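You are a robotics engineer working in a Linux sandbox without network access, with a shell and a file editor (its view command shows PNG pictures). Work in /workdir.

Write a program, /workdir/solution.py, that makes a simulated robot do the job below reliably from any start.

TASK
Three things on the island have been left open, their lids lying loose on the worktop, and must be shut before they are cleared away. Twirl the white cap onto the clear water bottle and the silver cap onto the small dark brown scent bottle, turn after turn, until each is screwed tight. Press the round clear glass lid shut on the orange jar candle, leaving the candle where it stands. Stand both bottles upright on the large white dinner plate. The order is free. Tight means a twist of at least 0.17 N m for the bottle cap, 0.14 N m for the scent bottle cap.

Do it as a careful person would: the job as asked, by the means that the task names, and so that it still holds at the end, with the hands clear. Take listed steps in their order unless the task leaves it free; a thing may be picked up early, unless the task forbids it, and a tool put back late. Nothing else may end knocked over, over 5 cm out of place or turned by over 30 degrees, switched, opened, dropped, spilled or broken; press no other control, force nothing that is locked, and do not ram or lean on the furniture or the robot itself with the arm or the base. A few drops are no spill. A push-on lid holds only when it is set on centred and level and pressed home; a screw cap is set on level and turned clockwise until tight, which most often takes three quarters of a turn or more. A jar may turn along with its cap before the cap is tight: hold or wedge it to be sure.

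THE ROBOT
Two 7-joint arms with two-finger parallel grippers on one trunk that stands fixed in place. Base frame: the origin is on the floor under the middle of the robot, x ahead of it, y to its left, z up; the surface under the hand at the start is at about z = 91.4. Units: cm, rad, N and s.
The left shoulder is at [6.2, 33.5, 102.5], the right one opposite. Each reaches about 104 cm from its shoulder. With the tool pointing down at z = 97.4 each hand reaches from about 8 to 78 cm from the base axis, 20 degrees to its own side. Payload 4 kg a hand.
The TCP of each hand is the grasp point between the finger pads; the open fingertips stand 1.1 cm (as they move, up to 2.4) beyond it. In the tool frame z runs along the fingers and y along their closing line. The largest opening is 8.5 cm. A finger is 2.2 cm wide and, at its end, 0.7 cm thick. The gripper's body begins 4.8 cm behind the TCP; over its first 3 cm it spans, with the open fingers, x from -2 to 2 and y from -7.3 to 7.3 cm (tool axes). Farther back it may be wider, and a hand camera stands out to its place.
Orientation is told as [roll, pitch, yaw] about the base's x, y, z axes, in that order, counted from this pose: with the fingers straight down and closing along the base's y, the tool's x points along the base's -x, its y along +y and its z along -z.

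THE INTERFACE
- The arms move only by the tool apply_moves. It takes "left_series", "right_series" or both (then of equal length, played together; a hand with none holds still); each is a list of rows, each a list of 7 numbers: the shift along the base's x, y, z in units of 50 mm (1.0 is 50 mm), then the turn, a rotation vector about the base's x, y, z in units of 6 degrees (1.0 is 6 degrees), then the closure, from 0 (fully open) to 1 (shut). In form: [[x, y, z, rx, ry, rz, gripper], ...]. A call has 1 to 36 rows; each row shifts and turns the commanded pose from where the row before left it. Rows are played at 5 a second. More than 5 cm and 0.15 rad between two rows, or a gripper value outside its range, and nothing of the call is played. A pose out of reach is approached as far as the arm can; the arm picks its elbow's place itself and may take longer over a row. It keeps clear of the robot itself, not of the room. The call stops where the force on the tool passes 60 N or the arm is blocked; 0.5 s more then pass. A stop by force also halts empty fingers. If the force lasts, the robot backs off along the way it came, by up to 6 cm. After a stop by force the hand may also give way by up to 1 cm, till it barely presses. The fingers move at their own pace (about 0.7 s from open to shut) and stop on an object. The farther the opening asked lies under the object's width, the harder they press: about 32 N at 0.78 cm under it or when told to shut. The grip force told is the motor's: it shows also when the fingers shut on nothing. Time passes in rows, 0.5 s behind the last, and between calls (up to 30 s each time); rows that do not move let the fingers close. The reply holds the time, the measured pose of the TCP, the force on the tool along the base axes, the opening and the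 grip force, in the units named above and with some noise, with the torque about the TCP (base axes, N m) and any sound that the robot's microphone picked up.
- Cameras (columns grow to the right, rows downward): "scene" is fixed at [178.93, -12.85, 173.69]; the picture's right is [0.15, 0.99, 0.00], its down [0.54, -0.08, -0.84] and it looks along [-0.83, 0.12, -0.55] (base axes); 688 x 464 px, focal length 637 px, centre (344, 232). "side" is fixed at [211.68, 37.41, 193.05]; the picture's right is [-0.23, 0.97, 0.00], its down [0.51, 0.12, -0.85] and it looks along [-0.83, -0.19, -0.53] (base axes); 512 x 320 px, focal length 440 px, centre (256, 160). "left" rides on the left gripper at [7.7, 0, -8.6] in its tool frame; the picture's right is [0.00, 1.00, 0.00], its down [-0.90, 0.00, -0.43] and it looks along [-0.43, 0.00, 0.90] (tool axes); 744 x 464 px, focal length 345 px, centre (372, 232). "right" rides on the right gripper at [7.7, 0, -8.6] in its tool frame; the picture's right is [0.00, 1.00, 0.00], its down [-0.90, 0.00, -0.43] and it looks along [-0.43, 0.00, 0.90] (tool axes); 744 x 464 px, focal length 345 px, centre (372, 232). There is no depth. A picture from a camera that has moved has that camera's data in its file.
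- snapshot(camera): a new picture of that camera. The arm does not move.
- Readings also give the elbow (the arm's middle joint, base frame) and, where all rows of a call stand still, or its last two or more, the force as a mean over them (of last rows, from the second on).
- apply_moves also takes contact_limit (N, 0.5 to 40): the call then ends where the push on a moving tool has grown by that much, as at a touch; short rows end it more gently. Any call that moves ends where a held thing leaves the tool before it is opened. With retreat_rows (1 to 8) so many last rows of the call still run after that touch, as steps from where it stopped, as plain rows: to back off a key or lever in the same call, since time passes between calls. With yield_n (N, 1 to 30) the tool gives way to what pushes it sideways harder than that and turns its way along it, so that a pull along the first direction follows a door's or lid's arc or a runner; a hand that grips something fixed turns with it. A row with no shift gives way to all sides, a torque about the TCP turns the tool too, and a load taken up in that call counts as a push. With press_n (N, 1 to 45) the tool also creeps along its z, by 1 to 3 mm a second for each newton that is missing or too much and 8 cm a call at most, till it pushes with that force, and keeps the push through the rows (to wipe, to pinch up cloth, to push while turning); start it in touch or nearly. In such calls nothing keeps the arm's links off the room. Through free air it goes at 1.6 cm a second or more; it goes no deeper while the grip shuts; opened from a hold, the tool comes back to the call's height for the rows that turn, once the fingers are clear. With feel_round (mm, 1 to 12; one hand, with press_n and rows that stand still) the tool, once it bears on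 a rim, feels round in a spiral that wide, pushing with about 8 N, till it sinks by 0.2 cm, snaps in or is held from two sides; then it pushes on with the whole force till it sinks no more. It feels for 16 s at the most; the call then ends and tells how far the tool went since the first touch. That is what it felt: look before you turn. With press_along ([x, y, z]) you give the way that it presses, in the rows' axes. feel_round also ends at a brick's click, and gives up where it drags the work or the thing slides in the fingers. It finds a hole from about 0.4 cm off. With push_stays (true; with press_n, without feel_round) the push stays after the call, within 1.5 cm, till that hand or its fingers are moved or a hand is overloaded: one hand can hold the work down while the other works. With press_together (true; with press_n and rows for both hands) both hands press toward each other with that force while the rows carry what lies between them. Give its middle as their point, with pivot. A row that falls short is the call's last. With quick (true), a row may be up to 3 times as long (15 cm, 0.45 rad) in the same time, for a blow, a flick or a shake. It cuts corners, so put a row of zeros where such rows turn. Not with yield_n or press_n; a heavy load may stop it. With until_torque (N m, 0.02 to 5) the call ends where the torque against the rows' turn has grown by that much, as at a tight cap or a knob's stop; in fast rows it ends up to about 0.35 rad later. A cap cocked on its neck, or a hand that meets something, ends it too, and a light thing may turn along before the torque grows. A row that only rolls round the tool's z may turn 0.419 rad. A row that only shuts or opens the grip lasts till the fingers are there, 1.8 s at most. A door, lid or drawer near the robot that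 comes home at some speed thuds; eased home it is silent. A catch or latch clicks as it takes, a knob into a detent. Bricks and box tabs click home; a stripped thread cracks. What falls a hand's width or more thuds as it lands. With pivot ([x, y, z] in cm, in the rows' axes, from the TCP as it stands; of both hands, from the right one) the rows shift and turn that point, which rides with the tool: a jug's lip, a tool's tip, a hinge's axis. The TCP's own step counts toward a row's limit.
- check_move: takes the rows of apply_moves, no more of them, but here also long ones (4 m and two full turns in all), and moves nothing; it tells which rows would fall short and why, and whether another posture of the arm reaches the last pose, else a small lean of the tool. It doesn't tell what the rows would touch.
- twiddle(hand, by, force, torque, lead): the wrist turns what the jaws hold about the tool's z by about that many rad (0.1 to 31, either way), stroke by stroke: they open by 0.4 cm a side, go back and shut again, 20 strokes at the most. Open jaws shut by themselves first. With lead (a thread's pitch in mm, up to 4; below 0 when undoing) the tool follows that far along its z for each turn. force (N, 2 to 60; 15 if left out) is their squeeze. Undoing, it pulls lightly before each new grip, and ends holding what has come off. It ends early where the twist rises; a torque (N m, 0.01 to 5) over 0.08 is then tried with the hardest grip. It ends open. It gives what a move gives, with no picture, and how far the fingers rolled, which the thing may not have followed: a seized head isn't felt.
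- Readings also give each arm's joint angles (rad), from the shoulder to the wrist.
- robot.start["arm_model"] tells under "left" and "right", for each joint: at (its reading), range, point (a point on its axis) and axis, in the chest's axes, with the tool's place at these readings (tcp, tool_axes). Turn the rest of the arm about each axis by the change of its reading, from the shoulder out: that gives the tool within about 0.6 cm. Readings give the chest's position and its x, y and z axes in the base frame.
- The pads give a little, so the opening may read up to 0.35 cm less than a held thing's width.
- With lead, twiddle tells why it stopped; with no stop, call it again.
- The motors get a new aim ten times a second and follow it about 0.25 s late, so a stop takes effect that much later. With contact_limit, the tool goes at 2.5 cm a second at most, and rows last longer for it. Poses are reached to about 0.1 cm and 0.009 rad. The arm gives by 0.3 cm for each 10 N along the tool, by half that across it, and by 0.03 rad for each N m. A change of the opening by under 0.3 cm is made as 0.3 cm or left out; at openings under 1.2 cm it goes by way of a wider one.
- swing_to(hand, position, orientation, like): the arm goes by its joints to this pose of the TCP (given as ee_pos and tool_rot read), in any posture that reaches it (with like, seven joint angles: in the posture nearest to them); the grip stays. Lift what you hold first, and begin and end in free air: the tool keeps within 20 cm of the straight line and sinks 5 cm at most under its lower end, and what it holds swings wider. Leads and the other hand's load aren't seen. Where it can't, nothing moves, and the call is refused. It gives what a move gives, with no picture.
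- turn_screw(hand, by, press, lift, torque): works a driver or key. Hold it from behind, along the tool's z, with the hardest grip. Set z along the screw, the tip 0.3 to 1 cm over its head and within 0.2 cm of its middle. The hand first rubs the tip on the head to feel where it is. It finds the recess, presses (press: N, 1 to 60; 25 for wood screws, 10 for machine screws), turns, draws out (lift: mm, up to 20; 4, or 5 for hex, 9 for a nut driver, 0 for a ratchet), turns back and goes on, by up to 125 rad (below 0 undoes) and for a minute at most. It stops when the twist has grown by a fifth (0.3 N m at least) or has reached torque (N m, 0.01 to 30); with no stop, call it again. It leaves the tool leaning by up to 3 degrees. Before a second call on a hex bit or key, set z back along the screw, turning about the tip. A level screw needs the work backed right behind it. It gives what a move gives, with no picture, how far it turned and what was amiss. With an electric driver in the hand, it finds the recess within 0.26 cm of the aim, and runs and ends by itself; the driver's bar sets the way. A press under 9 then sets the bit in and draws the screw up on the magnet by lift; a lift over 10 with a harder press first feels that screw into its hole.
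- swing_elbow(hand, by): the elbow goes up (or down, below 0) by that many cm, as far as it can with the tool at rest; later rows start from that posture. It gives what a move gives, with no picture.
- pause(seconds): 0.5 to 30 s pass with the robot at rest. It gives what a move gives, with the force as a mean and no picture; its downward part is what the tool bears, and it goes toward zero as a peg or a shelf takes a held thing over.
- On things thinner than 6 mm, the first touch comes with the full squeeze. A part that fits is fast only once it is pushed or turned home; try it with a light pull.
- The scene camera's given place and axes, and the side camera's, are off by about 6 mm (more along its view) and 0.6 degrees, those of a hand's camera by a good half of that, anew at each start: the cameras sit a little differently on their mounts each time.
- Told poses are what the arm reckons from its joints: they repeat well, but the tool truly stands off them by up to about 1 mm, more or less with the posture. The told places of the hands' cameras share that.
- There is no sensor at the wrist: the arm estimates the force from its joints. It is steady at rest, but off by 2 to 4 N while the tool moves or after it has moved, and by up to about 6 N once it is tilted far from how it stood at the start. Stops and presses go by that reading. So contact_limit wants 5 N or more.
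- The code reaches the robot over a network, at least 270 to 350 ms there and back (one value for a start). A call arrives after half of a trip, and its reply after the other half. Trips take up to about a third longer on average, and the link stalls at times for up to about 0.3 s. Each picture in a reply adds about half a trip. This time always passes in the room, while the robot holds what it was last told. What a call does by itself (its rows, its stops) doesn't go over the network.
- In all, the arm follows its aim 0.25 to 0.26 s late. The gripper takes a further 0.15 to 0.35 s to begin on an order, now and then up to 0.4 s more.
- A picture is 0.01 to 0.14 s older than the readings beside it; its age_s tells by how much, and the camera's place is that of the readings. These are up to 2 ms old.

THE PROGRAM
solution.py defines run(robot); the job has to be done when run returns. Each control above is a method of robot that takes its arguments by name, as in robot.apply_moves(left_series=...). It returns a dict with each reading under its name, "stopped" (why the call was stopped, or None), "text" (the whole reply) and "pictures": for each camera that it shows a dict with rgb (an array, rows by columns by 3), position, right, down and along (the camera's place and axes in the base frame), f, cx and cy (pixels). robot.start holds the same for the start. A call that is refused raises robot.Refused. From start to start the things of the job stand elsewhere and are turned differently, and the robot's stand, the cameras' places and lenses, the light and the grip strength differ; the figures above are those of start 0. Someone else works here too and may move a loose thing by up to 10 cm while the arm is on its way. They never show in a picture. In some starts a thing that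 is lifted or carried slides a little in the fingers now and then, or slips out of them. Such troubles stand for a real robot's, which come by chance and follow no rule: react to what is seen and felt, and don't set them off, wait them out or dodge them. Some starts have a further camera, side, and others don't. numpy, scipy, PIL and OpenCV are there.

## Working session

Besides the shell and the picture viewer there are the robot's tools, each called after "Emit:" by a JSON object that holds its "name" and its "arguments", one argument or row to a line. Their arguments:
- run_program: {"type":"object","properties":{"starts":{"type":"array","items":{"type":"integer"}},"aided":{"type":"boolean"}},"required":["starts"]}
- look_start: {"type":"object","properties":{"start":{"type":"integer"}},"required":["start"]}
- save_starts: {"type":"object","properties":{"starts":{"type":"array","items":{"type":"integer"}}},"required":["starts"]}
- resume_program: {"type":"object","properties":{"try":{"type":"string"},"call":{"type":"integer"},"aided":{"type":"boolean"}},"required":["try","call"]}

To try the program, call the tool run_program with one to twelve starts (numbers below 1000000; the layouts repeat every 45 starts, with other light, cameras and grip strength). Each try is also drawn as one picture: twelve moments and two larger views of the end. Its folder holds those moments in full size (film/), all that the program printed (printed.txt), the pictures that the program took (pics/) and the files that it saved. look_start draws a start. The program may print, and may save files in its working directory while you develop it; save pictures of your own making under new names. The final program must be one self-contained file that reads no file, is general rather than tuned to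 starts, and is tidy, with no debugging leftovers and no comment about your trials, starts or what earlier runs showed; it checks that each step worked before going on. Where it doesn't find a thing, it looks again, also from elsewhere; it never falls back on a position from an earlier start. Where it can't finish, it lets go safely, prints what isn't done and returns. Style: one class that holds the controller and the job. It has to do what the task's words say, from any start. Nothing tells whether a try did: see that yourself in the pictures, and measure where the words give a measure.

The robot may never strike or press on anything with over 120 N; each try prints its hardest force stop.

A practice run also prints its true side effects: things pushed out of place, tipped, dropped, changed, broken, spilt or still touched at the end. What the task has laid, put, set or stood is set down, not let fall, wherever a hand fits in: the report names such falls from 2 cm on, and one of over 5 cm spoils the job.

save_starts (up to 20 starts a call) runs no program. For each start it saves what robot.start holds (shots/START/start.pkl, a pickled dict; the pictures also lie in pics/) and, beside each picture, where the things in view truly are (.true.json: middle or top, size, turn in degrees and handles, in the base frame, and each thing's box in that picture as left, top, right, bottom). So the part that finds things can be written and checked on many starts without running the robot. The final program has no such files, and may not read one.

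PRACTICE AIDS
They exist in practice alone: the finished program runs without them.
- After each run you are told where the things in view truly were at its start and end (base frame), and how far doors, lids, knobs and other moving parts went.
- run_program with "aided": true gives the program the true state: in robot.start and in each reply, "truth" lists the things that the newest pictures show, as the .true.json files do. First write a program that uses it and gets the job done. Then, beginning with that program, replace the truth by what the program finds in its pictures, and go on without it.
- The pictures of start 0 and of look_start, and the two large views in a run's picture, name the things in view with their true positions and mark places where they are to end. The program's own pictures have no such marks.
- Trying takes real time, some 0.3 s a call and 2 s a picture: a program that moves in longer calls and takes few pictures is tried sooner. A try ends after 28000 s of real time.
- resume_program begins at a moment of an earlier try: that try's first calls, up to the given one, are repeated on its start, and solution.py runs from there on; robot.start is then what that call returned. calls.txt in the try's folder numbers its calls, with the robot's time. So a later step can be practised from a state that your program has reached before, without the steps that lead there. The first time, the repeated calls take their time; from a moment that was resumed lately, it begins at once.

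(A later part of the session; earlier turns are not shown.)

View /workdir/view/a.png

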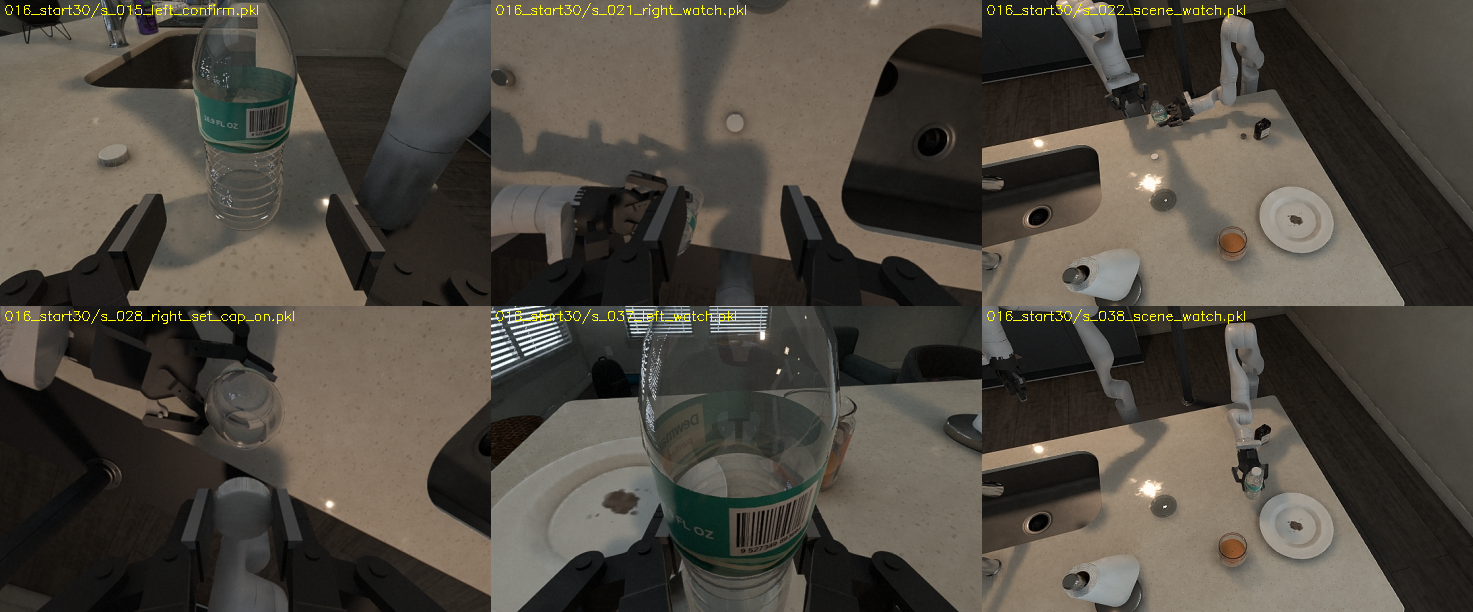

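```bash
cd /workdir; wc -l src/*.py; cat src/a_head.py
```

```text
  136 src/a_head.py
  111 src/a_sight.py
   94 src/aid.py
  266 src/b_motion.py
  203 src/c_see.py
  256 src/d_plan.py
  338 src/e_job.py
 1404 total
"""Shut the two bottles and the jar candle, and stand the bottles on the plate.

One hand holds a bottle from the side, where it stands, while the other twirls its cap on from
above. The glass lid is wider than the jaws, so it is scooped up and pinched by its rim. Things are
found by fitting their known outlines to the pictures. Units: cm, rad, N.
"""
import itertools
from collections import namedtuple
from contextlib import contextmanager, suppress

import cv2
import numpy as np
from scipy.optimize import least_squares
from scipy.spatial import Delaunay
from scipy.spatial.transform import Rotation

LEFT, RIGHT = "left", "right"
OTHER = {LEFT: RIGHT, RIGHT: LEFT}
UP = np.array([0.0, 0.0, 1.0])
TOOL_DOWN = np.diag([-1.0, 1.0, -1.0])
WORKTOP = 91.4
FLIGHT_Z = WORKTOP + 33.0
FULL_OPENING = 8.53
EASY_REACH = 96.0
SIDEWAYS, DOWNWARD = np.radians(11), np.pi / 2

WATER, SCENT, CANDLE, PLATE = "water bottle", "scent bottle", "jar candle", "dinner plate"
WHITE_CAP, SILVER_CAP, LID = "white cap", "silver cap", "glass lid"

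Pose = namedtuple("Pose", "p R")
# way: legs from flying height to the gripping pose; angles: the arm's joints at their end.
Grip = namedtuple("Grip", "hand way angles heading width")
# offset: from the TCP to the middle of the thing's underside, in the tool's frame.
Load = namedtuple("Load", "name width offset")
Shot = namedtuple("Shot", "camera picture tool opening")
View = namedtuple("View", "place axes focal centre edges")
Match = namedtuple("Match", "score foot yaw")
Size = namedtuple("Size", "radius height")
SIZE = {
    WATER: Size(3.3, 18.3), SCENT: Size(3.7, 12.4), CANDLE: Size(5.05, 11.3), PLATE: Size(13.4, 2.5),
    WHITE_CAP: Size(1.58, 1.2), SILVER_CAP: Size(1.35, 1.6), LID: Size(5.05, 2.15),
}

# What the things look like: convex solids, each given by rings of (height, radius).
SOLIDS = {
    WATER: [[(0.1, 2.6), (1.2, 3.25), (12.6, 3.25), (13.6, 3.05), (15.0, 2.55), (16.0, 2.0), (16.8, 1.3)],
            [(8.9, 3.25)], [(12.5, 3.25)], [(18.3, 1.3)]],
    SCENT: [[(0.0, 3.25), (0.7, 3.55), (8.8, 3.55), (9.9, 2.95), (10.7, 1.9)], [(10.7, 0.98), (12.6, 0.95)]],
    CANDLE: [[(0.0, 4.6), (0.6, 5.05), (9.0, 4.95), (11.3, 4.5)], [(2.95, 4.65)], [(11.3, 4.47)]],
    PLATE: [[(2.55, 13.45)], [(0.7, 7.65)]],
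    WHITE_CAP: [[(0.0, 1.58), (1.2, 1.58)], [(1.24, 1.54)]],
    SILVER_CAP: [[(0.0, 1.35), (1.55, 1.35)], [(1.63, 1.3)]],
    LID: [[(1.3, 5.03), (2.05, 5.04)], [(1.9, 2.94)]],
}
SCENT_ASPECT, SCENT_SQUARENESS = 0.62, 3.3
# The agreement with a picture's edges that the outline of a thing in plain sight has.
CLARITY = {WATER: 0.26, SCENT: 0.4, CANDLE: 0.38, PLATE: 0.38, WHITE_CAP: 0.4, SILVER_CAP: 0.36, LID: 0.33}
# Where a hand looks from, at first and when something is missing: x, y to its own side, z, heading, pitch.
LOOKOUTS = ([(42, 18, 134, -14, 62), (68, 12, 131, -14, 45)],
            [(34, 8, 128, -40, 72), (52, 30, 129, 10, 55), (62, -8, 129, -35, 48), (82, 18, 127, -10, 32)])

# side, top: the TCP's height and the bottle's width in a grip from there; seat: how far the cap
# sinks over the neck before it is turned; tight: the twist that the cap needs, in N m.
Bottle = namedtuple("Bottle", "cap side top seat tight")
BOTTLES = {
    WATER: Bottle(WHITE_CAP, (6.7, 5.75), (19.0, 2.9), 0.65, 0.17),
    SCENT: Bottle(SILVER_CAP, (5.5, 4.45), (8.7, 4.45), 1.05, 0.14),
}
SCENT_LENGTH = 7.1
THREAD_LEAD_MM, TWIST_MARGIN, LEAST_TWIRL = 3.0, 0.15, 2.5
PLATE_FLOOR, SLOT_RADIUS = 0.6, 3.95
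LIFTS = (2.5, 6.7, 10.5, 17.0, 24.0)
SLIDE_ALLOWANCE = 3.3
SCOOP_OPENING, RIM_THICKNESS = 3.2, 1.05
PLUG_RADIUS, PLUG_HEIGHT = 3.9, 1.1


class Setback(Exception):
    """A step did not work out; the job looks again and takes the step anew."""


def level(heading):
    return np.array([np.cos(heading), np.sin(heading), 0.0])


def frame(heading, pitch, roll=0.0):
    """Tool axes with the fingers along heading, pitch below level; at roll 0 the camera is on top."""
    z = level(heading) * np.cos(pitch) - UP * np.sin(pitch)
    x = level(heading) * np.sin(pitch) + UP * np.cos(pitch)
    return np.column_stack([x, level(heading - np.pi / 2), z]) @ spin(UP * roll)


def spin(vector):
    return cv2.Rodrigues(np.asarray(vector, float))[0]


def turn_between(a, b):
    return Rotation.from_matrix(b @ a.T).as_rotvec()


def wrap(angle, period=2 * np.pi):
    return (angle + period / 2) % period - period / 2


def fan(most, step):
    """Angles to either side, up to so many degrees, the smallest first."""
    return np.radians(sorted(range(-most, most + 1, step), key=abs))


def heading_of(vector):
    return np.arctan2(vector[1], vector[0])


def apart(a, b):
    return np.hypot(a[0] - b[0], a[1] - b[1])


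def shifted(pose, by):
    return Pose(pose.p + by, pose.R)


def legs(poses, step, turn_step):
    """The poses along straight legs through the given ones, without the first."""
    way = []
    for a, b in zip(poses, poses[1:]):
        shift, turn = b.p - a.p, turn_between(a.R, b.R)
        count = int(max(np.linalg.norm(shift) / step, np.linalg.norm(turn) / turn_step)) + 1
        way += [Pose(a.p + shift * t, spin(turn * t) @ a.R) for t in np.arange(1, count + 1) / count]
    return way


def fingertip(opening):
    """How far the fingertips stand beyond the TCP; the fingers swing on 5.75 cm links."""
    return np.sqrt(5.75 ** 2 - (opening / 2 - 0.57) ** 2) - 3.3
```

```bash
cd /workdir; cat src/e_job.py
```

```text
    # ---------------------------------------------------------------- taking and setting down

    def is_empty(self, hand):
        """Whether the fingers have got to the opening asked of them, with nothing in their way."""
        return self.opening(hand) < (1 - self.closure[hand]) * FULL_OPENING + 0.3

    def check_hold(self, hand):
        """Follow the held thing's place, and make sure that the fingers still have it."""
        name, width, offset = self.held[hand]
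        now = self.pose(hand)
        self.place[name] = now.p + now.R @ offset
        if self.is_empty(hand) or abs(self.opening(hand) - width) > 0.25 + 0.07 * width:
            raise Setback(f"the {hand} hand does not hold the {name} as it should")

    def shut_on(self, hand, name, width):
        """Shut the jaws on a thing; that draws it onto their middle plane."""
        self.set_jaws(hand, width - 1.0)
        now = self.pose(hand)
        self.held[hand] = Load(name, width, (self.place[name] - now.p) @ now.R * [1, 0, 1])
        self.check_hold(hand)

    def take(self, name, grip):
        """Come to a thing, looking on the way, and shut the jaws on it."""
        hand, (above, ready, planned) = grip.hand, grip.way
        self.fly(hand, above)
        self.set_jaws(hand, self.gape(name, grip.width))
        self.watch(hand)
        self.go(hand, ready)
        foot = self.confirm(hand, name)
        turn = wrap(self.yaw - grip.heading, np.pi / 2) if name == SCENT else 0.0
        pose = self.grip_pose(name, foot, spin(turn * UP) @ planned.R)
        self.go(hand, shifted(pose, ready.p - planned.p), shifted(pose, 0.1 * UP), pace=1.5)
        self.settle(hand, pose, 0.12)
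        self.shut_on(hand, name, grip.width)

    def present_grip(self, hand):
        now = self.pose(hand)
        return Grip(hand, [now], self.angles(hand), heading_of(np.cross(UP, now.R[:, 1])), self.held[hand].width)

    def carry(self, hand, way, pace=2.2):
        before = self.pose(hand)
        try:
            self.go(hand, *way, pace=pace)
        finally:
            if self.held[hand].name == SCENT:
                self.yaw += turn_between(before.R, self.pose(hand).R)[2]
        self.check_hold(hand)

    def touch_down(self, hand, height):
        """Lower the held thing until it stands, with the hand at about this height unless the thing has slid."""
        for _ in range(4):
            before = self.pose(hand).p[2]
            if not self.lower(hand, before - height + 1.5, 0.35):
                raise Setback(f"the {self.held[hand].name} found nothing to stand on")
            if self.pose(hand).p[2] < height + 0.4 or self.pose(hand).p[2] > before - 0.4:
                break

    def deliver(self, hand, way, goal):
        """Carry the held thing along these legs, set it down under their end, and leave it."""
        name, _, offset = self.held[hand]
        way = legs([self.pose(hand), *way], 2.0, 0.1)
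        reach = SIZE[PLATE].radius + SIZE[name].radius + 1.5
        near = [apart(pose.p, self.place[PLATE]) < reach and pose.p[2] > way[-1].p[2] - 1 for pose in way]
        stop = near.index(True) if apart(goal.p, self.place[PLATE]) < 8 else 0
        for part in filter(None, (way[:stop], way[stop:])):
            if np.linalg.norm(self.held[hand].offset - offset) > SLIDE_ALLOWANCE - 1.3:
                raise Setback(f"the {name} has slid too far down in the fingers")
            self.carry(hand, part)
            self.watch(hand)
        self.touch_down(hand, goal.p[2] + (goal.R @ (offset - self.held[hand].offset))[2])
        self.place[name] = goal.p + goal.R @ offset
        self.let_go(hand)
        self.confirm(hand, name)
        self.rise(hand)

    def let_go(self, hand):
        """Open the fingers round a thing that stands by itself, and draw them back from it."""
        name, width, _ = self.held[hand]
        self.set_jaws(hand, self.gape(name, max(width, self.opening(hand))))
        self.held[hand] = None
        now = self.pose(hand)
        found = self.plan_approach(hand, name, now, width, 0.0)
        self.go(hand, found[0][1] if found else shifted(now, -4 * now.R[:, 2]), pace=1.2)

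    def move(self, name, grip, way, goal):
        self.park(OTHER[grip.hand])
        self.take(name, grip)
        self.deliver(grip.hand, way, goal)

    # ---------------------------------------------------------------- the bottles

    def set_cap_on(self, hand, name):
        """Bring the held cap down over the neck of the held bottle; tell whether it has gone on."""
        (cap, _, _, seat, _), now, view = BOTTLES[name], self.pose(hand), self.look(hand)
        self.check_hold(OTHER[hand])
        self.follow_slide(hand, [view])
        foot = self.refine(name, [view], Match(0.0, self.place[name], self.yaw)).foot
        neck = np.array([*foot[:2], WORKTOP + SIZE[name].height])
        on = Pose(neck - now.R @ self.held[hand].offset, now.R)
        self.carry(hand, [shifted(on, 1.5 * UP), shifted(on, 0.5 * UP)], 1.0)
        self.settle(hand, shifted(on, 0.5 * UP), 0.08)
        if not self.lower(hand, 0.5 + seat + 0.9):
            return False
        if on.p[2] - self.pose(hand).p[2] < seat - 0.3:
            self.stand_still(hand, 3, press_n=8, feel_round=4)
        if on.p[2] - self.pose(hand).p[2] < seat - 0.3:
            return False
        self.check_hold(hand)
        proper = self.grip_pose(cap, self.place[cap] * [1, 1, 0] + (neck[2] - seat) * UP, now.R)
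        if abs(proper.p[2] - self.pose(hand).p[2]) > 0.3:
            self.set_jaws(hand, self.held[hand].width + 0.8)
            self.place[cap][2] = neck[2] - seat
            self.go(hand, shifted(self.pose(hand), (proper.p[2] - self.pose(hand).p[2]) * UP), pace=0.3)
            self.shut_on(hand, cap, self.held[hand].width)
        return True

    def twirl(self, hand, name):
        """Turn the cap until it is tight; one that binds early or never is taken off again."""
        bottle, rolled = BOTTLES[name], 0.0
        for _ in range(2):
            reply = self.call("twiddle", hand=hand, by=12.0, torque=bottle.tight + TWIST_MARGIN, lead=THREAD_LEAD_MM)
            rolled += abs(reply["fingers rolled"])
            tight = "torque asked" in (reply["stopped"] or "")
            if tight:
                break
        if tight and rolled > LEAST_TWIRL:
            self.closure[hand] = 1 - self.opening(hand) / FULL_OPENING
            return True
        self.call("twiddle", hand=hand, by=-8.0, lead=-THREAD_LEAD_MM)
        self.set_jaws(hand, self.held[hand].width - 1.0)
        return False

    def cap_bottle(self, name, hold):
        """Hold the bottle where it stands, cap it with the other hand, and take it on to the plate if possible."""
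        holder, capper, cap = hold.hand, OTHER[hold.hand], BOTTLES[name].cap
        self.park(capper)
        self.take(name, hold)
        plan = self.plan_fetch(capper, name, self.body(holder, self.angles(holder), hold.width))
        if not plan:
            raise Setback(f"the {capper} hand cannot bring the {cap}")
        grip, way = plan
        self.take(cap, grip)
        self.carry(capper, way)
        for _ in range(4):
            if self.set_cap_on(capper, name) and self.twirl(capper, name):
                break
            self.carry(capper, [shifted(self.pose(capper), 2.5 * UP), way[-1]], 1.0)
        else:
            raise Setback(f"the {cap} does not screw on")
        self.held[capper] = None
        self.shut.add(name)
        del self.place[cap]
        self.go(capper, shifted(self.pose(capper), 4 * UP), pace=1.5)
        self.park(capper)
        self.check_hold(holder)
        plan = self.plan_plating(name, [self.present_grip(holder)])
        if plan:
            self.deliver(holder, *plan[1:])
        else:
            self.let_go(holder)
            self.rise(holder)

    def shut_a_bottle(self, names):
        """Cap one of these bottles, or first make that possible by moving the bottle or its cap."""
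        for name in names:
            hold = self.plan_capping(name)
            if hold:
                return self.cap_bottle(name, hold)
            plan = self.plan_shift(name, lambda: self.plan_capping(name))
            if plan:
                return self.move(name, *plan)
        for name in names:
            cap = BOTTLES[name].cap
            plan = self.plan_move(cap, [(foot, None) for foot in self.free_spots(cap, 10.0)[1:7]])
            if plan:
                return self.move(cap, *plan)
        raise Setback(f"the hands find no way to cap the {names[0]}")

    def plate_bottle(self, name):
        """Take a shut bottle to the plate, or to a place from which it can be taken there."""
        plan = self.plan_plating(name) or self.plan_shift(name, lambda: self.plan_plating(name))
        if not plan:
            raise Setback(f"no hand can bring the {name} to the plate")
        self.move(name, *plan)

    # ---------------------------------------------------------------- the candle

    def first_able(self, name, planner, task):
        """The hand nearest to a thing for which the planner finds a plan, and that plan."""
        for hand in self.nearest_first(name):
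            plan = planner(hand)
            if plan:
                self.park(OTHER[hand])
                return hand, plan
        raise Setback(f"no hand can {task}")

    def scoop_lid(self, hand, heading, roll):
        """Slide one finger under the lid's rim and pinch the rim; tell the legs that did it."""
        ready = self.scoop_legs(self.inspect(hand, LID), heading, roll)[0]
        self.fly(hand, self.aloft(hand, ready))
        self.set_jaws(hand, SCOOP_OPENING)
        self.watch(hand)
        self.go(hand, ready)
        _, before, under, tipped = scoop = self.scoop_legs(self.confirm(hand, LID), heading, roll)
        self.go(hand, shifted(before, 0.2 * UP), pace=1.0)
        self.settle(hand, before, 0.1)
        self.go(hand, under, tipped, pace=0.4)
        self.set_jaws(hand, 0.0)
        level_grip = self.lid_pose(np.zeros(3), heading, roll)
        self.held[hand] = Load(LID, RIM_THICKNESS, -level_grip.p @ level_grip.R)
        return scoop

    def lay_lid_back(self, hand, way, scoop):
        """Undo the carrying and the scooping."""
        if not self.is_empty(hand):
            passed = 1 + int(np.argmin([np.linalg.norm(pose.p - self.pose(hand).p) for pose in way]))
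            self.play(hand, way[:passed][::-1], 1.2)
            self.set_jaws(hand, SCOOP_OPENING)
            self.play(hand, scoop[-2::-1], 0.4)
        self.held[hand] = None

    def set_lid_on(self):
        """Lay the lid loosely in the jar's mouth."""
        hand, (heading, roll, way) = self.first_able(LID, self.plan_lid, "bring the lid to the candle")
        self.inspect(hand, CANDLE)
        scoop = self.scoop_lid(hand, heading, roll)
        try:
            self.check_hold(hand)
            self.carry(hand, way[:1], 0.7)
            self.carry(hand, way[1:])
            self.watch(hand)
            mouth = self.confirm(hand, CANDLE) + SIZE[CANDLE].height * UP
            R = way[-1].R
            self.settle(hand, Pose(mouth + 0.7 * UP - R @ self.held[hand].offset, R), 0.08)
        except Setback:
            self.lay_lid_back(hand, legs([scoop[-1], scoop[-1], *way], 2.0, 0.1), scoop)
            raise
        self.lower(hand, 1.8)
        self.held[hand], self.snapped = None, False
        self.place[LID] = mouth - PLUG_HEIGHT * UP
        self.closure[hand] = 1 - 1.7 / FULL_OPENING
        eased = shifted(self.pose(hand), 0.3 * UP)
        self.go(hand, eased)
        self.go(hand, shifted(eased, -3.0 * R[:, 2]), pace=0.3)
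        self.go(hand, shifted(eased, 6 * UP - 3.0 * R[:, 2]))

    def press_lid(self):
        """Press on the lid's middle until it snaps home; a lid that lies askew is first slid to the jar's middle."""
        hand, (above, ready, touch) = self.first_able(CANDLE, self.plan_press, "reach the lid on the candle")
        planned = self.place[LID]
        self.fly(hand, above)
        self.set_jaws(hand, FULL_OPENING)
        self.watch(hand)
        self.go(hand, ready)
        touch = shifted(touch, self.confirm(hand, LID) - planned)
        self.set_jaws(hand, 0.0)
        self.go(hand, shifted(touch, 2.0 * UP), pace=1.5)
        self.touch_down(hand, touch.p[2])
        askew = (self.place[CANDLE] - self.place[LID]) * [1, 1, 0]
        if not self.snapped and np.linalg.norm(askew) > 0.6:
            self.play(hand, [shifted(self.pose(hand), askew)], 0.15, press_n=5, press_along=[0, 0, -1])
        for force in (14, 20, 26):
            self.stand_still(hand, 6, press_n=force, press_along=[0, 0, -1])
            if self.snapped:
                self.shut.add(CANDLE)
                del self.place[LID]
                break
        self.go(hand, ready, pace=1.5)
        if CANDLE not in self.shut:
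            raise Setback("the lid did not snap home")

    # ---------------------------------------------------------------- the job

    def put_down(self, hand):
        """Stand the held thing on the nearest free place, or else on what is under it."""
        name, _, offset = self.held[hand]
        now, other = self.pose(hand), OTHER[hand]
        self.place[name] = now.p + now.R @ offset
        height = self.place[name][2] - WORKTOP
        if height > 0.4 and not self.is_empty(hand):
            spots = [(foot, None) for foot in self.free_spots(name, 3.0)]
            beside = self.body(other, self.angles(other), self.opening(other))
            plan = self.plan_move(name, spots, [self.present_grip(hand)], beside=beside)
            if plan:
                self.play(hand, plan[1], 2.2)
            self.touch_down(hand, now.p[2] - height)
        self.let_go(hand)

    def clear_hands(self):
        """Set down what the hands hold, and raise them; the upper hand goes first."""
        for hand in sorted(OTHER, key=lambda hand: -self.pose(hand).p[2]):
            if self.held[hand]:
                self.put_down(hand)
            elif self.pose(hand).p[2] < FLIGHT_Z - 8:
                self.play(hand, [shifted(self.pose(hand), -3 * self.pose(hand).R[:, 2])], 1.5)
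            self.rise(hand)
            if self.pose(OTHER[hand]).p[2] < FLIGHT_Z - 8:
                self.park(hand)

    def left_to_do(self):
        return ([f"the {name} is not shut" for name in (WATER, SCENT, CANDLE) if name not in self.shut]
                + [f"the {name} is not on the plate" for name in BOTTLES if not self.on_plate(name)])

    def next_step(self):
        """Do one step of what is left."""
        waiting = [name for name in BOTTLES if name in self.shut and not self.on_plate(name)]
        opened = [name for name in BOTTLES if name not in self.shut]
        if waiting:
            self.plate_bottle(waiting[0])
        elif opened:
            self.shut_a_bottle(opened)
        elif self.place[LID][2] < WORKTOP + 5:
            self.set_lid_on()
        else:
            self.press_lid()

    def run(self):
        """Look, work, and look again, until a look shows the job done or the setbacks are too many."""
        setbacks = []
        for _ in range(10):
            try:
                self.clear_hands()
                self.survey()
                if not self.left_to_do():
                    return print("The job is done.")
                for _ in range(12):
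                    if self.left_to_do():
                        self.next_step()
            except Setback as setback:
                print(f"Setback: {setback}.")
                setbacks.append(str(setback))
                if setbacks[-3:] == [str(setback)] * 3:
                    break
        for _ in range(2):
            with suppress(Setback):
                self.clear_hands()
        return print("Not done: " + ("; ".join(self.left_to_do()) or "the last look, to check the work") + ".")
```

```bash
cd /workdir; cat src/b_motion.py; cat src/a_sight.py
```

```text
class Job:
    """The controller and the job."""

    def __init__(self, robot):
        self.robot = robot
        self.state = robot.start
        self.arms = {hand: self.read_arm(hand) for hand in OTHER}
        self.closure = {LEFT: 0.0, RIGHT: 0.0}
        self.held = {LEFT: None, RIGHT: None}
        self.place, self.yaw, self.area = {}, 0.0, None
        self.mount, self.shut = {}, set()
        self.snapped = self.wary = False

    # ---------------------------------------------------------------- model of the arms

    def read_arm(self, hand):
        model = self.robot.start["arm_model"][hand]
        chest, axes = np.array(self.state["chest position"]), np.array(self.state["chest axes"])
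        points = np.array(model["point"]) @ axes + chest
        tool = Pose(np.array(model["tcp"]) @ axes + chest, (np.array(model["tool_axes"]) @ axes).T)
        return {
            "at": np.array(model["at"]), "range": np.array(model["range"]), "points": points,
            "axes": np.array(model["axis"]) @ axes, "tool": tool,
            "shoulder": np.array([*points[0, :2], points[1, 2]]),
            "lengths": np.linalg.norm(np.diff([*points[1::2], tool.p], axis=0), axis=1),
        }

    def forward(self, hand, angles):
        """The tool's pose, and each joint's place and axis, at these joint angles."""
        arm = self.arms[hand]
        R, offset, points, axes = np.eye(3), np.zeros(3), [], []
        for point, axis, change in zip(arm["points"], arm["axes"], angles - arm["at"]):
            points.append(R @ point + offset)
            axes.append(R @ axis)
            R = R @ spin(axis * change)
            offset = points[-1] - R @ point
        return Pose(R @ arm["tool"].p + offset, R @ arm["tool"].R), np.array(points), np.array(axes)

    def within_range(self, hand, angles):
        low, high = self.arms[hand]["range"].T
        spare = np.array([0.1, 0.1, 0.1, 0.05, 0.15, 0.06, 0.15]) + 0.07 * self.wary
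        return bool(np.all((angles > low + spare) & (angles < high - spare)) and angles[3] > 0.4 + 0.1 * self.wary)

    def posture(self, hand, pose):
        """Joint angles that give this pose with the elbow up, or None."""
        arm = self.arms[hand]
        upper, fore, tool = arm["lengths"]
        wrist = pose.p - tool * pose.R[:, 2] - arm["shoulder"]
        span = np.linalg.norm(wrist)
        if not upper - fore < span < upper + fore:
            return None
        bend = np.arccos((span ** 2 - upper ** 2 - fore ** 2) / (2 * upper * fore))
        lean = np.arccos(wrist[2] / span) - np.arcsin(fore * np.sin(bend) / span)
        forearm = frame(heading_of(wrist), lean + bend - np.pi / 2)
        a, b, c = Rotation.from_matrix(forearm.T @ pose.R @ spin([1e-6, 0, 0])).as_euler("ZYZ")
        if abs(a) + abs(c) > abs(wrap(a + np.pi)) + abs(wrap(c + np.pi)):
            a, b, c = wrap(a + np.pi), -b, wrap(c + np.pi)
        side = -np.sign(arm["axes"][0][2])
        angles = np.array([-side * heading_of(wrist), lean, 0.0, bend, side * a, -b, side * c])
        return angles if self.within_range(hand, angles) else None

    def follow(self, hand, angles, goal):
        """The joint angles that the arm takes on a short step to goal: it moves its joints least."""
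        for _ in range(8):
            pose, points, axes = self.forward(hand, angles)
            error = np.r_[(goal.p - pose.p) / 50, cv2.Rodrigues(goal.R @ pose.R.T)[0].ravel()]
            if np.linalg.norm(error) < 4e-3:
                return (angles, points) if self.within_range(hand, angles) else (None, None)
            jacobian = np.vstack([np.cross(axes, pose.p - points).T / 50, axes.T])
            angles = angles + jacobian.T @ np.linalg.solve(jacobian @ jacobian.T + 1e-4 * np.eye(6), error)
        return None, None

    @staticmethod
    def hand_balls(opening):
        """Balls (x, y, z, radius in the tool's frame) that fill the gripper, its camera and the wrist."""
        half, tip = opening / 2, fingertip(opening)
        side = [(0, half, tip - 1.0, 1.1), (0, half + 0.6, tip - 3.0, 1.2), (0, half + 1.7, tip - 5.2, 1.5),
                (0, 4.3 + 0.25 * half, -7.3, 1.8), (6.0, 2.5, -16.5, 2.8)]
        middle = [(7.2, 0, -9.6, 2.6), (0, 0, -9.5, 3.8), (-3.2, 0, -11.2, 2.6), (0, 0, -13.5, 4.2),
                  (0, 0, -18, 4.7), (0, 0, -22, 4.7), (0, 0, -26, 5.2), (0, 0, -31.5, 7.4)]
        return np.array(side + [(x, -y, z, r) for x, y, z, r in side] + middle, float)

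    @staticmethod
    def arm_balls(points):
        shoulder, elbow, wrist = points[1::2]
        along = np.linspace(0, 1, 6)[:-1, None]
        centres = np.vstack([shoulder + along * (elbow - shoulder), elbow + along * (wrist - elbow)])
        return np.column_stack([centres, np.full(len(centres), 5.2)])

    @staticmethod
    def carried(balls, poses):
        places, turns = map(np.array, zip(*poses))
        centres = (balls[:, :3] @ turns.transpose(0, 2, 1) + places[:, None]).reshape(-1, 3)
        return np.column_stack([centres, np.tile(balls[:, 3], len(poses))])

    def columns(self, without):
        """Upright cylinders (x, y, radius, top) round the things that stand about, and the trunk."""
        columns = [(*self.state["chest position"][:2], 8.0, np.inf)]
        for name, foot in self.place.items():
            if name not in without:
                top = foot[2] + SIZE[name].height + (name in self.shut) * (1.2 if name == CANDLE else 0.4)
                columns.append((*foot[:2], SIZE[name].radius, top))
        return np.array(columns)

    def gap(self, balls, without):
        """The least distance from any of the balls to a thing."""
        x, y, radius, top = self.columns(without).T[:, :, None]
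        beside = np.hypot(balls[:, 0] - x, balls[:, 1] - y) - radius - 0.5 * self.wary
        return (np.hypot(np.maximum(beside, 0), np.maximum(balls[:, 2] - top, 0)) - balls[:, 3]).min()

    def body(self, hand, angles, opening):
        """Balls round the whole arm at these joint angles; the first ten are its upper arm and forearm."""
        pose, points, _ = self.forward(hand, angles)
        return np.vstack([self.arm_balls(points), self.carried(self.hand_balls(opening), [pose])])

    def trace(self, hand, poses, opening, without=(), room=1.0, angles=None, load=(), beside=None):
        """The joint angles at the end of straight legs through the poses; None if the way is not clear.

        The arm begins at angles, or with its elbow up. load: balls round what the hand holds.
        beside: balls round the other arm, where that is not parked.
        """
        angles = self.posture(hand, poses[0]) if angles is None else angles
        if angles is None:
            return None
        way = legs(poses, 2.0, 0.12)
        swept = self.carried(np.vstack([self.hand_balls(opening), *load]), way)
        if self.gap(swept, without) < room:
            return None
        links = []
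        for pose in way[::-2][::-1]:
            angles, points = self.follow(hand, angles, pose)
            if angles is None or points[3, 2] < WORKTOP + 20:
                return None
            links.append(self.arm_balls(points))
        links = np.vstack(links)
        if self.gap(links, without) < room + 1.5:
            return None
        if beside is not None:
            balls = np.vstack([swept, links])
            if (np.linalg.norm(balls[:, None, :3] - beside[:, :3], axis=2) - beside[:, 3] - balls[:, 3:]).min() < 2.5:
                return None
        return angles

    # ---------------------------------------------------------------- moving

    def call(self, control, **arguments):
        try:
            self.state = getattr(self.robot, control)(**arguments)
        except self.robot.Refused as refusal:
            raise Setback(f"{control} was refused: {refusal}") from refusal
        self.snapped |= "snap" in self.state["text"].partition("heard")[2]
        return self.state

    def pose(self, hand):
        turn = Rotation.from_euler("xyz", self.state[f"{hand}_tool_rot"]).as_matrix()
        return Pose(np.array(self.state[f"{hand}_ee_pos"]), turn @ TOOL_DOWN)

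    def angles(self, hand):
        return np.array(self.state[f"{hand}_joint angles"])

    def opening(self, hand):
        return float(np.clip(self.state[f"{hand}_opening"], 0.0, FULL_OPENING))

    def bearing(self, hand, point):
        return heading_of(point - self.arms[hand]["shoulder"])

    def reach(self, hand, point):
        return apart(point, self.arms[hand]["shoulder"])

    def nearest_first(self, name):
        return sorted(OTHER, key=lambda hand: self.reach(hand, self.place[name]))

    def play(self, hand, poses, pace, **options):
        """Move along straight legs at pace cm a row; tell why the move stopped, if it did."""
        way = [self.pose(hand)] + legs([self.pose(hand), *poses], pace, np.clip(0.05 * pace, 0.03, 0.14))
        rows = [[*((b.p - a.p) / 5).tolist(), *(np.degrees(turn_between(a.R, b.R)) / 6).tolist(), self.closure[hand]]
                for a, b in zip(way, way[1:])]
        for first in range(0, len(rows), 36):
            stopped = self.call("apply_moves", **{f"{hand}_series": rows[first:first + 36]}, **options)["stopped"]
            if stopped:
                return stopped
        return None

    def go(self, hand, *poses, pace=4.0):
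        stopped = self.play(hand, poses, pace)
        if not stopped and 0.8 < np.linalg.norm(self.pose(hand).p - poses[-1].p) < 4.0:
            stopped = self.play(hand, poses[-1:], 1.0)
        if stopped or np.linalg.norm(self.pose(hand).p - poses[-1].p) > 1.2:
            raise Setback(f"the {hand} hand did not arrive: {stopped or 'it fell short'}")

    def settle(self, hand, pose, within):
        """Take up what the joints have left over of a move to this pose."""
        for _ in range(3):
            if np.linalg.norm(self.pose(hand).p - pose.p) > within:
                self.go(hand, pose, pace=1.0)

    def lower(self, hand, by, pace=0.2):
        """Go down by so much at most; tell whether something was touched."""
        stopped = self.play(hand, [shifted(self.pose(hand), -by * UP)], pace, contact_limit=6.0)
        if stopped and ("force" not in stopped or "other arm" in stopped):
            raise Setback(f"the {hand} hand was stopped on its way down: {stopped}")
        return bool(stopped)

    def stand_still(self, hand, rows, **options):
        return self.call("apply_moves", **{f"{hand}_series": [[0.0] * 6 + [self.closure[hand]]] * rows}, **options)

    def set_jaws(self, hand, opening):
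        closure = float(np.clip(1 - opening / FULL_OPENING, 0.0, 1.0))
        if abs(closure - self.closure[hand]) > 0.01 or abs(opening - self.opening(hand)) > 0.3:
            self.closure[hand] = closure
            self.stand_still(hand, 1)

    def aloft(self, hand, pose):
        """The pose at flying height over this one; it leans or draws in where the reach asks for that."""
        bearing = self.bearing(hand, pose.p)
        leans = np.radians(range(0, 50, 10)) if pose.R[2, 2] < -0.7 else [0.0]
        for inward, lean in itertools.product(range(0, 40, 4), leans):
            above = Pose(np.array([*pose.p[:2], max(pose.p[2], FLIGHT_Z)]) - inward * level(bearing),
                         spin(level(bearing - np.pi / 2) * lean) @ pose.R)
            angles = self.posture(hand, above)
            if angles is not None and angles[3] > 0.55:
                return above
        return shifted(pose, max(FLIGHT_Z - pose.p[2], 0) * UP)

    def rise(self, hand):
        now = self.pose(hand)
        if now.p[2] < FLIGHT_Z - 4:
            self.play(hand, [self.aloft(hand, now)], 4.5)
        if self.pose(hand).p[2] < FLIGHT_Z - 8:
            raise Setback(f"the {hand} hand does not come up")

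    def fly(self, hand, goal):
        """Go over all things to a pose at flying height, and arrive with the elbow up."""
        self.rise(hand)
        angles = self.posture(hand, goal)
        if angles is None:
            raise Setback(f"the {hand} hand cannot reach {goal.p.round()}")
        straight = self.trace(hand, [self.pose(hand), goal], FULL_OPENING, room=3.0, angles=self.angles(hand))
        if straight is not None and np.abs(straight - angles).max() < 0.45:
            self.play(hand, [goal], 4.8)
        if np.abs(self.angles(hand) - angles).max() > 0.6 or np.linalg.norm(self.pose(hand).p - goal.p) > 1.0:
            try:
                self.swing(hand, goal, angles)
            except Setback:
                for stop in np.linspace(self.angles(hand), angles, 4)[1:-1]:
                    pose = self.forward(hand, stop)[0]
                    self.swing(hand, shifted(pose, max(FLIGHT_Z - pose.p[2], 0) * UP), stop)
                self.swing(hand, goal, angles)
        if np.linalg.norm(turn_between(self.pose(hand).R, goal.R)) > 0.05:
            self.go(hand, goal)

    def swing(self, hand, goal, angles):
        orientation = Rotation.from_matrix(goal.R @ TOOL_DOWN @ spin([1e-6, 1e-6, 0])).as_euler("xyz")
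        reply = self.call("swing_to", hand=hand, position=goal.p.tolist(), orientation=orientation.tolist(),
                          like=angles.tolist())
        if reply["stopped"]:
            raise Setback(f"the {hand} arm was stopped: {reply['stopped']}")

    def park(self, hand):
        """Take the arm out of the other one's way, beside its own shoulder."""
        shoulder = self.arms[hand]["shoulder"]
        heading = np.sign(shoulder[1]) * np.radians(50)
        spot = np.array([*shoulder[:2], FLIGHT_Z + 4]) + 36 * level(heading)
        if np.linalg.norm(self.pose(hand).p - spot) > 2:
            self.fly(hand, Pose(spot, frame(heading, np.radians(75))))

def view_of(picture, mount):
    """A picture's camera, set right by the shift and turn of its mount."""
    axes = np.array([picture["right"], picture["down"], picture["along"]])
    centre = np.array([picture["cx"], picture["cy"]]) - 0.5
    return View(picture["position"] + mount[:3] @ axes, spin(mount[3:]) @ axes, picture["f"], centre, None)


def project(view, points):
    local = (points - view.place) @ view.axes.T
    return view.centre + view.focal * local[..., :2] / np.maximum(local[..., 2:], 0.5)


def on_worktop(view, pixels):
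    rays = np.column_stack([(pixels - view.centre) / view.focal, np.ones(len(pixels))]) @ view.axes
    return view.place + rays * (WORKTOP - view.place[2]) / rays[:, 2:]


def sample(image, pixels):
    return cv2.remap(image, pixels.astype(np.float32), None, cv2.INTER_LINEAR)


def edge_maps(rgb):
    """For a picture and its halvings: each edge as a vector at twice its angle, and a 1 for what is in sight."""
    maps, image = [], np.log(cv2.GaussianBlur(rgb.astype(np.float32), None, 0.7) + 12)
    for _ in range(4):
        gx, gy = cv2.Scharr(image, -1, 1, 0), cv2.Scharr(image, -1, 0, 1)
        xx, yy, xy = (gx * gx).sum(axis=2), (gy * gy).sum(axis=2), (gx * gy).sum(axis=2)
        size = np.sqrt(xx + yy) + 1e-6
        weight = 1 / (size * (size + 3 * np.median(size)))
        maps.append(np.dstack([(xx - yy) * weight, 2 * xy * weight, np.ones_like(weight)]))
        image = cv2.pyrDown(image)
    return maps


def masked(view, solids):
    """The view without what these convex solids hide."""
    maps = [edges.copy() for edges in view.edges]
    for solid, (halvings, edges) in itertools.product(solids, enumerate(maps)):
        corners = cv2.convexHull((project(view, solid) / 2 ** halvings).round().astype(np.int32))
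        cv2.fillConvexPoly(edges, corners, (0, 0, 0))
    return view._replace(edges=maps)


def outline(view, solids, count=40):
    """Points along the outlines of convex solids in this view, and the edge vectors to be expected there."""
    points, angles = [], []
    for solid in solids:
        pixels = project(view, solid)
        hull = cv2.convexHull(pixels.astype(np.float32), returnPoints=False).ravel()
        hull = np.r_[hull, hull[0]]
        sides = np.diff(pixels[hull], axis=0)
        length = np.r_[0, np.cumsum(np.hypot(*sides.T) + 1e-6)]
        at = np.interp((np.arange(count) + 0.5) / count * length[-1], length, np.arange(len(hull)))
        side, share = at.astype(int), at[:, None] % 1
        points.append(solid[hull[side]] * (1 - share) + solid[hull[side + 1]] * share)
        angles.append(2 * np.arctan2(sides[side, 0], -sides[side, 1]))
    angles = np.concatenate(angles)
    return np.vstack(points), np.column_stack([np.cos(angles), np.sin(angles)])


def agreement(views, solids, shifts, grain):
    """For each shift of the solids: how well the outlines that are in sight lie on edges of that grain."""
    fit = seen = 0.0
    for view in views:
        points, expected = outline(view, solids)
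        pixels_per_cm = view.focal / np.linalg.norm(points.mean(axis=0) - view.place)
        halvings = int(np.clip(np.log2(grain * pixels_per_cm) + 0.5, 0, 3))
        edges = sample(view.edges[halvings], project(view, points + shifts[:, None]) / 2 ** halvings)
        fit = fit + np.einsum("spk,pk->s", edges[..., :2], expected) / len(points)
        seen = seen + edges[..., 2].mean(axis=1)
    return fit / (seen + 0.3 + 0.1 * len(views))


def lattice(reach, step):
    line = np.arange(-reach, reach + step / 2, step)
    return np.array([(x, y, 0.0) for x in line for y in line])


def speckle_pairs(first, second):
    """Pixels at which two pictures show the same patches of the speckled worktop."""
    step, size, reach = 0.1, 50, 24
    grid = np.moveaxis(np.mgrid[15:105:step, -45:45:step, WORKTOP:WORKTOP + 1], 0, -1)[:, :, 0]
    views = [view_of(picture, np.zeros(6)) for picture in (first, second)]
    grains, plain = [], True
    for picture, view in zip((first, second), views):
        flat = sample(np.log(picture["rgb"].mean(axis=2, dtype=np.float32) + 10), project(view, grid))
        grain = cv2.GaussianBlur(flat, None, 1.0) - cv2.GaussianBlur(flat, None, 3.0)
        plain = plain & (cv2.blur(np.abs(grain), (11, 11)) < 0.03) & (flat > np.log(35))
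        grains.append(np.clip(grain, -0.05, 0.05))
    pairs = []
    for row, column in itertools.product(range(reach, len(grid) - size - reach, size), repeat=2):
        patch = np.s_[row:row + size, column:column + size]
        if plain[patch].mean() > 0.95:
            wider = grains[1][row - reach:row + size + reach, column - reach:column + size + reach]
            likeness = cv2.matchTemplate(wider, grains[0][patch], cv2.TM_CCOEFF_NORMED)
            likeness = cv2.resize(likeness, None, fx=5, fy=5, interpolation=cv2.INTER_CUBIC)
            if likeness.max() > 0.35:
                peak = (np.array(np.unravel_index(likeness.argmax(), likeness.shape)) - 2) / 5 - reach
                middle = grid[row + size // 2, column + size // 2]
                pairs.append((project(views[0], middle), project(views[1], middle + step * np.r_[peak, 0])))
    return np.reshape(pairs, (-1, 2, 2)).transpose(1, 0, 2)


def fit_mount(misfit, shift, turn):
    """The shift and turn of a camera's mount, of about these sizes, that leave the least misfit."""
    sizes, found = np.repeat([shift, turn], 3), np.zeros(6)
    for loss in ("soft_l1", "cauchy"):
        found = least_squares(lambda trial: np.r_[trial, misfit(trial * sizes)], found, loss=loss).x
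    return found * sizes
```

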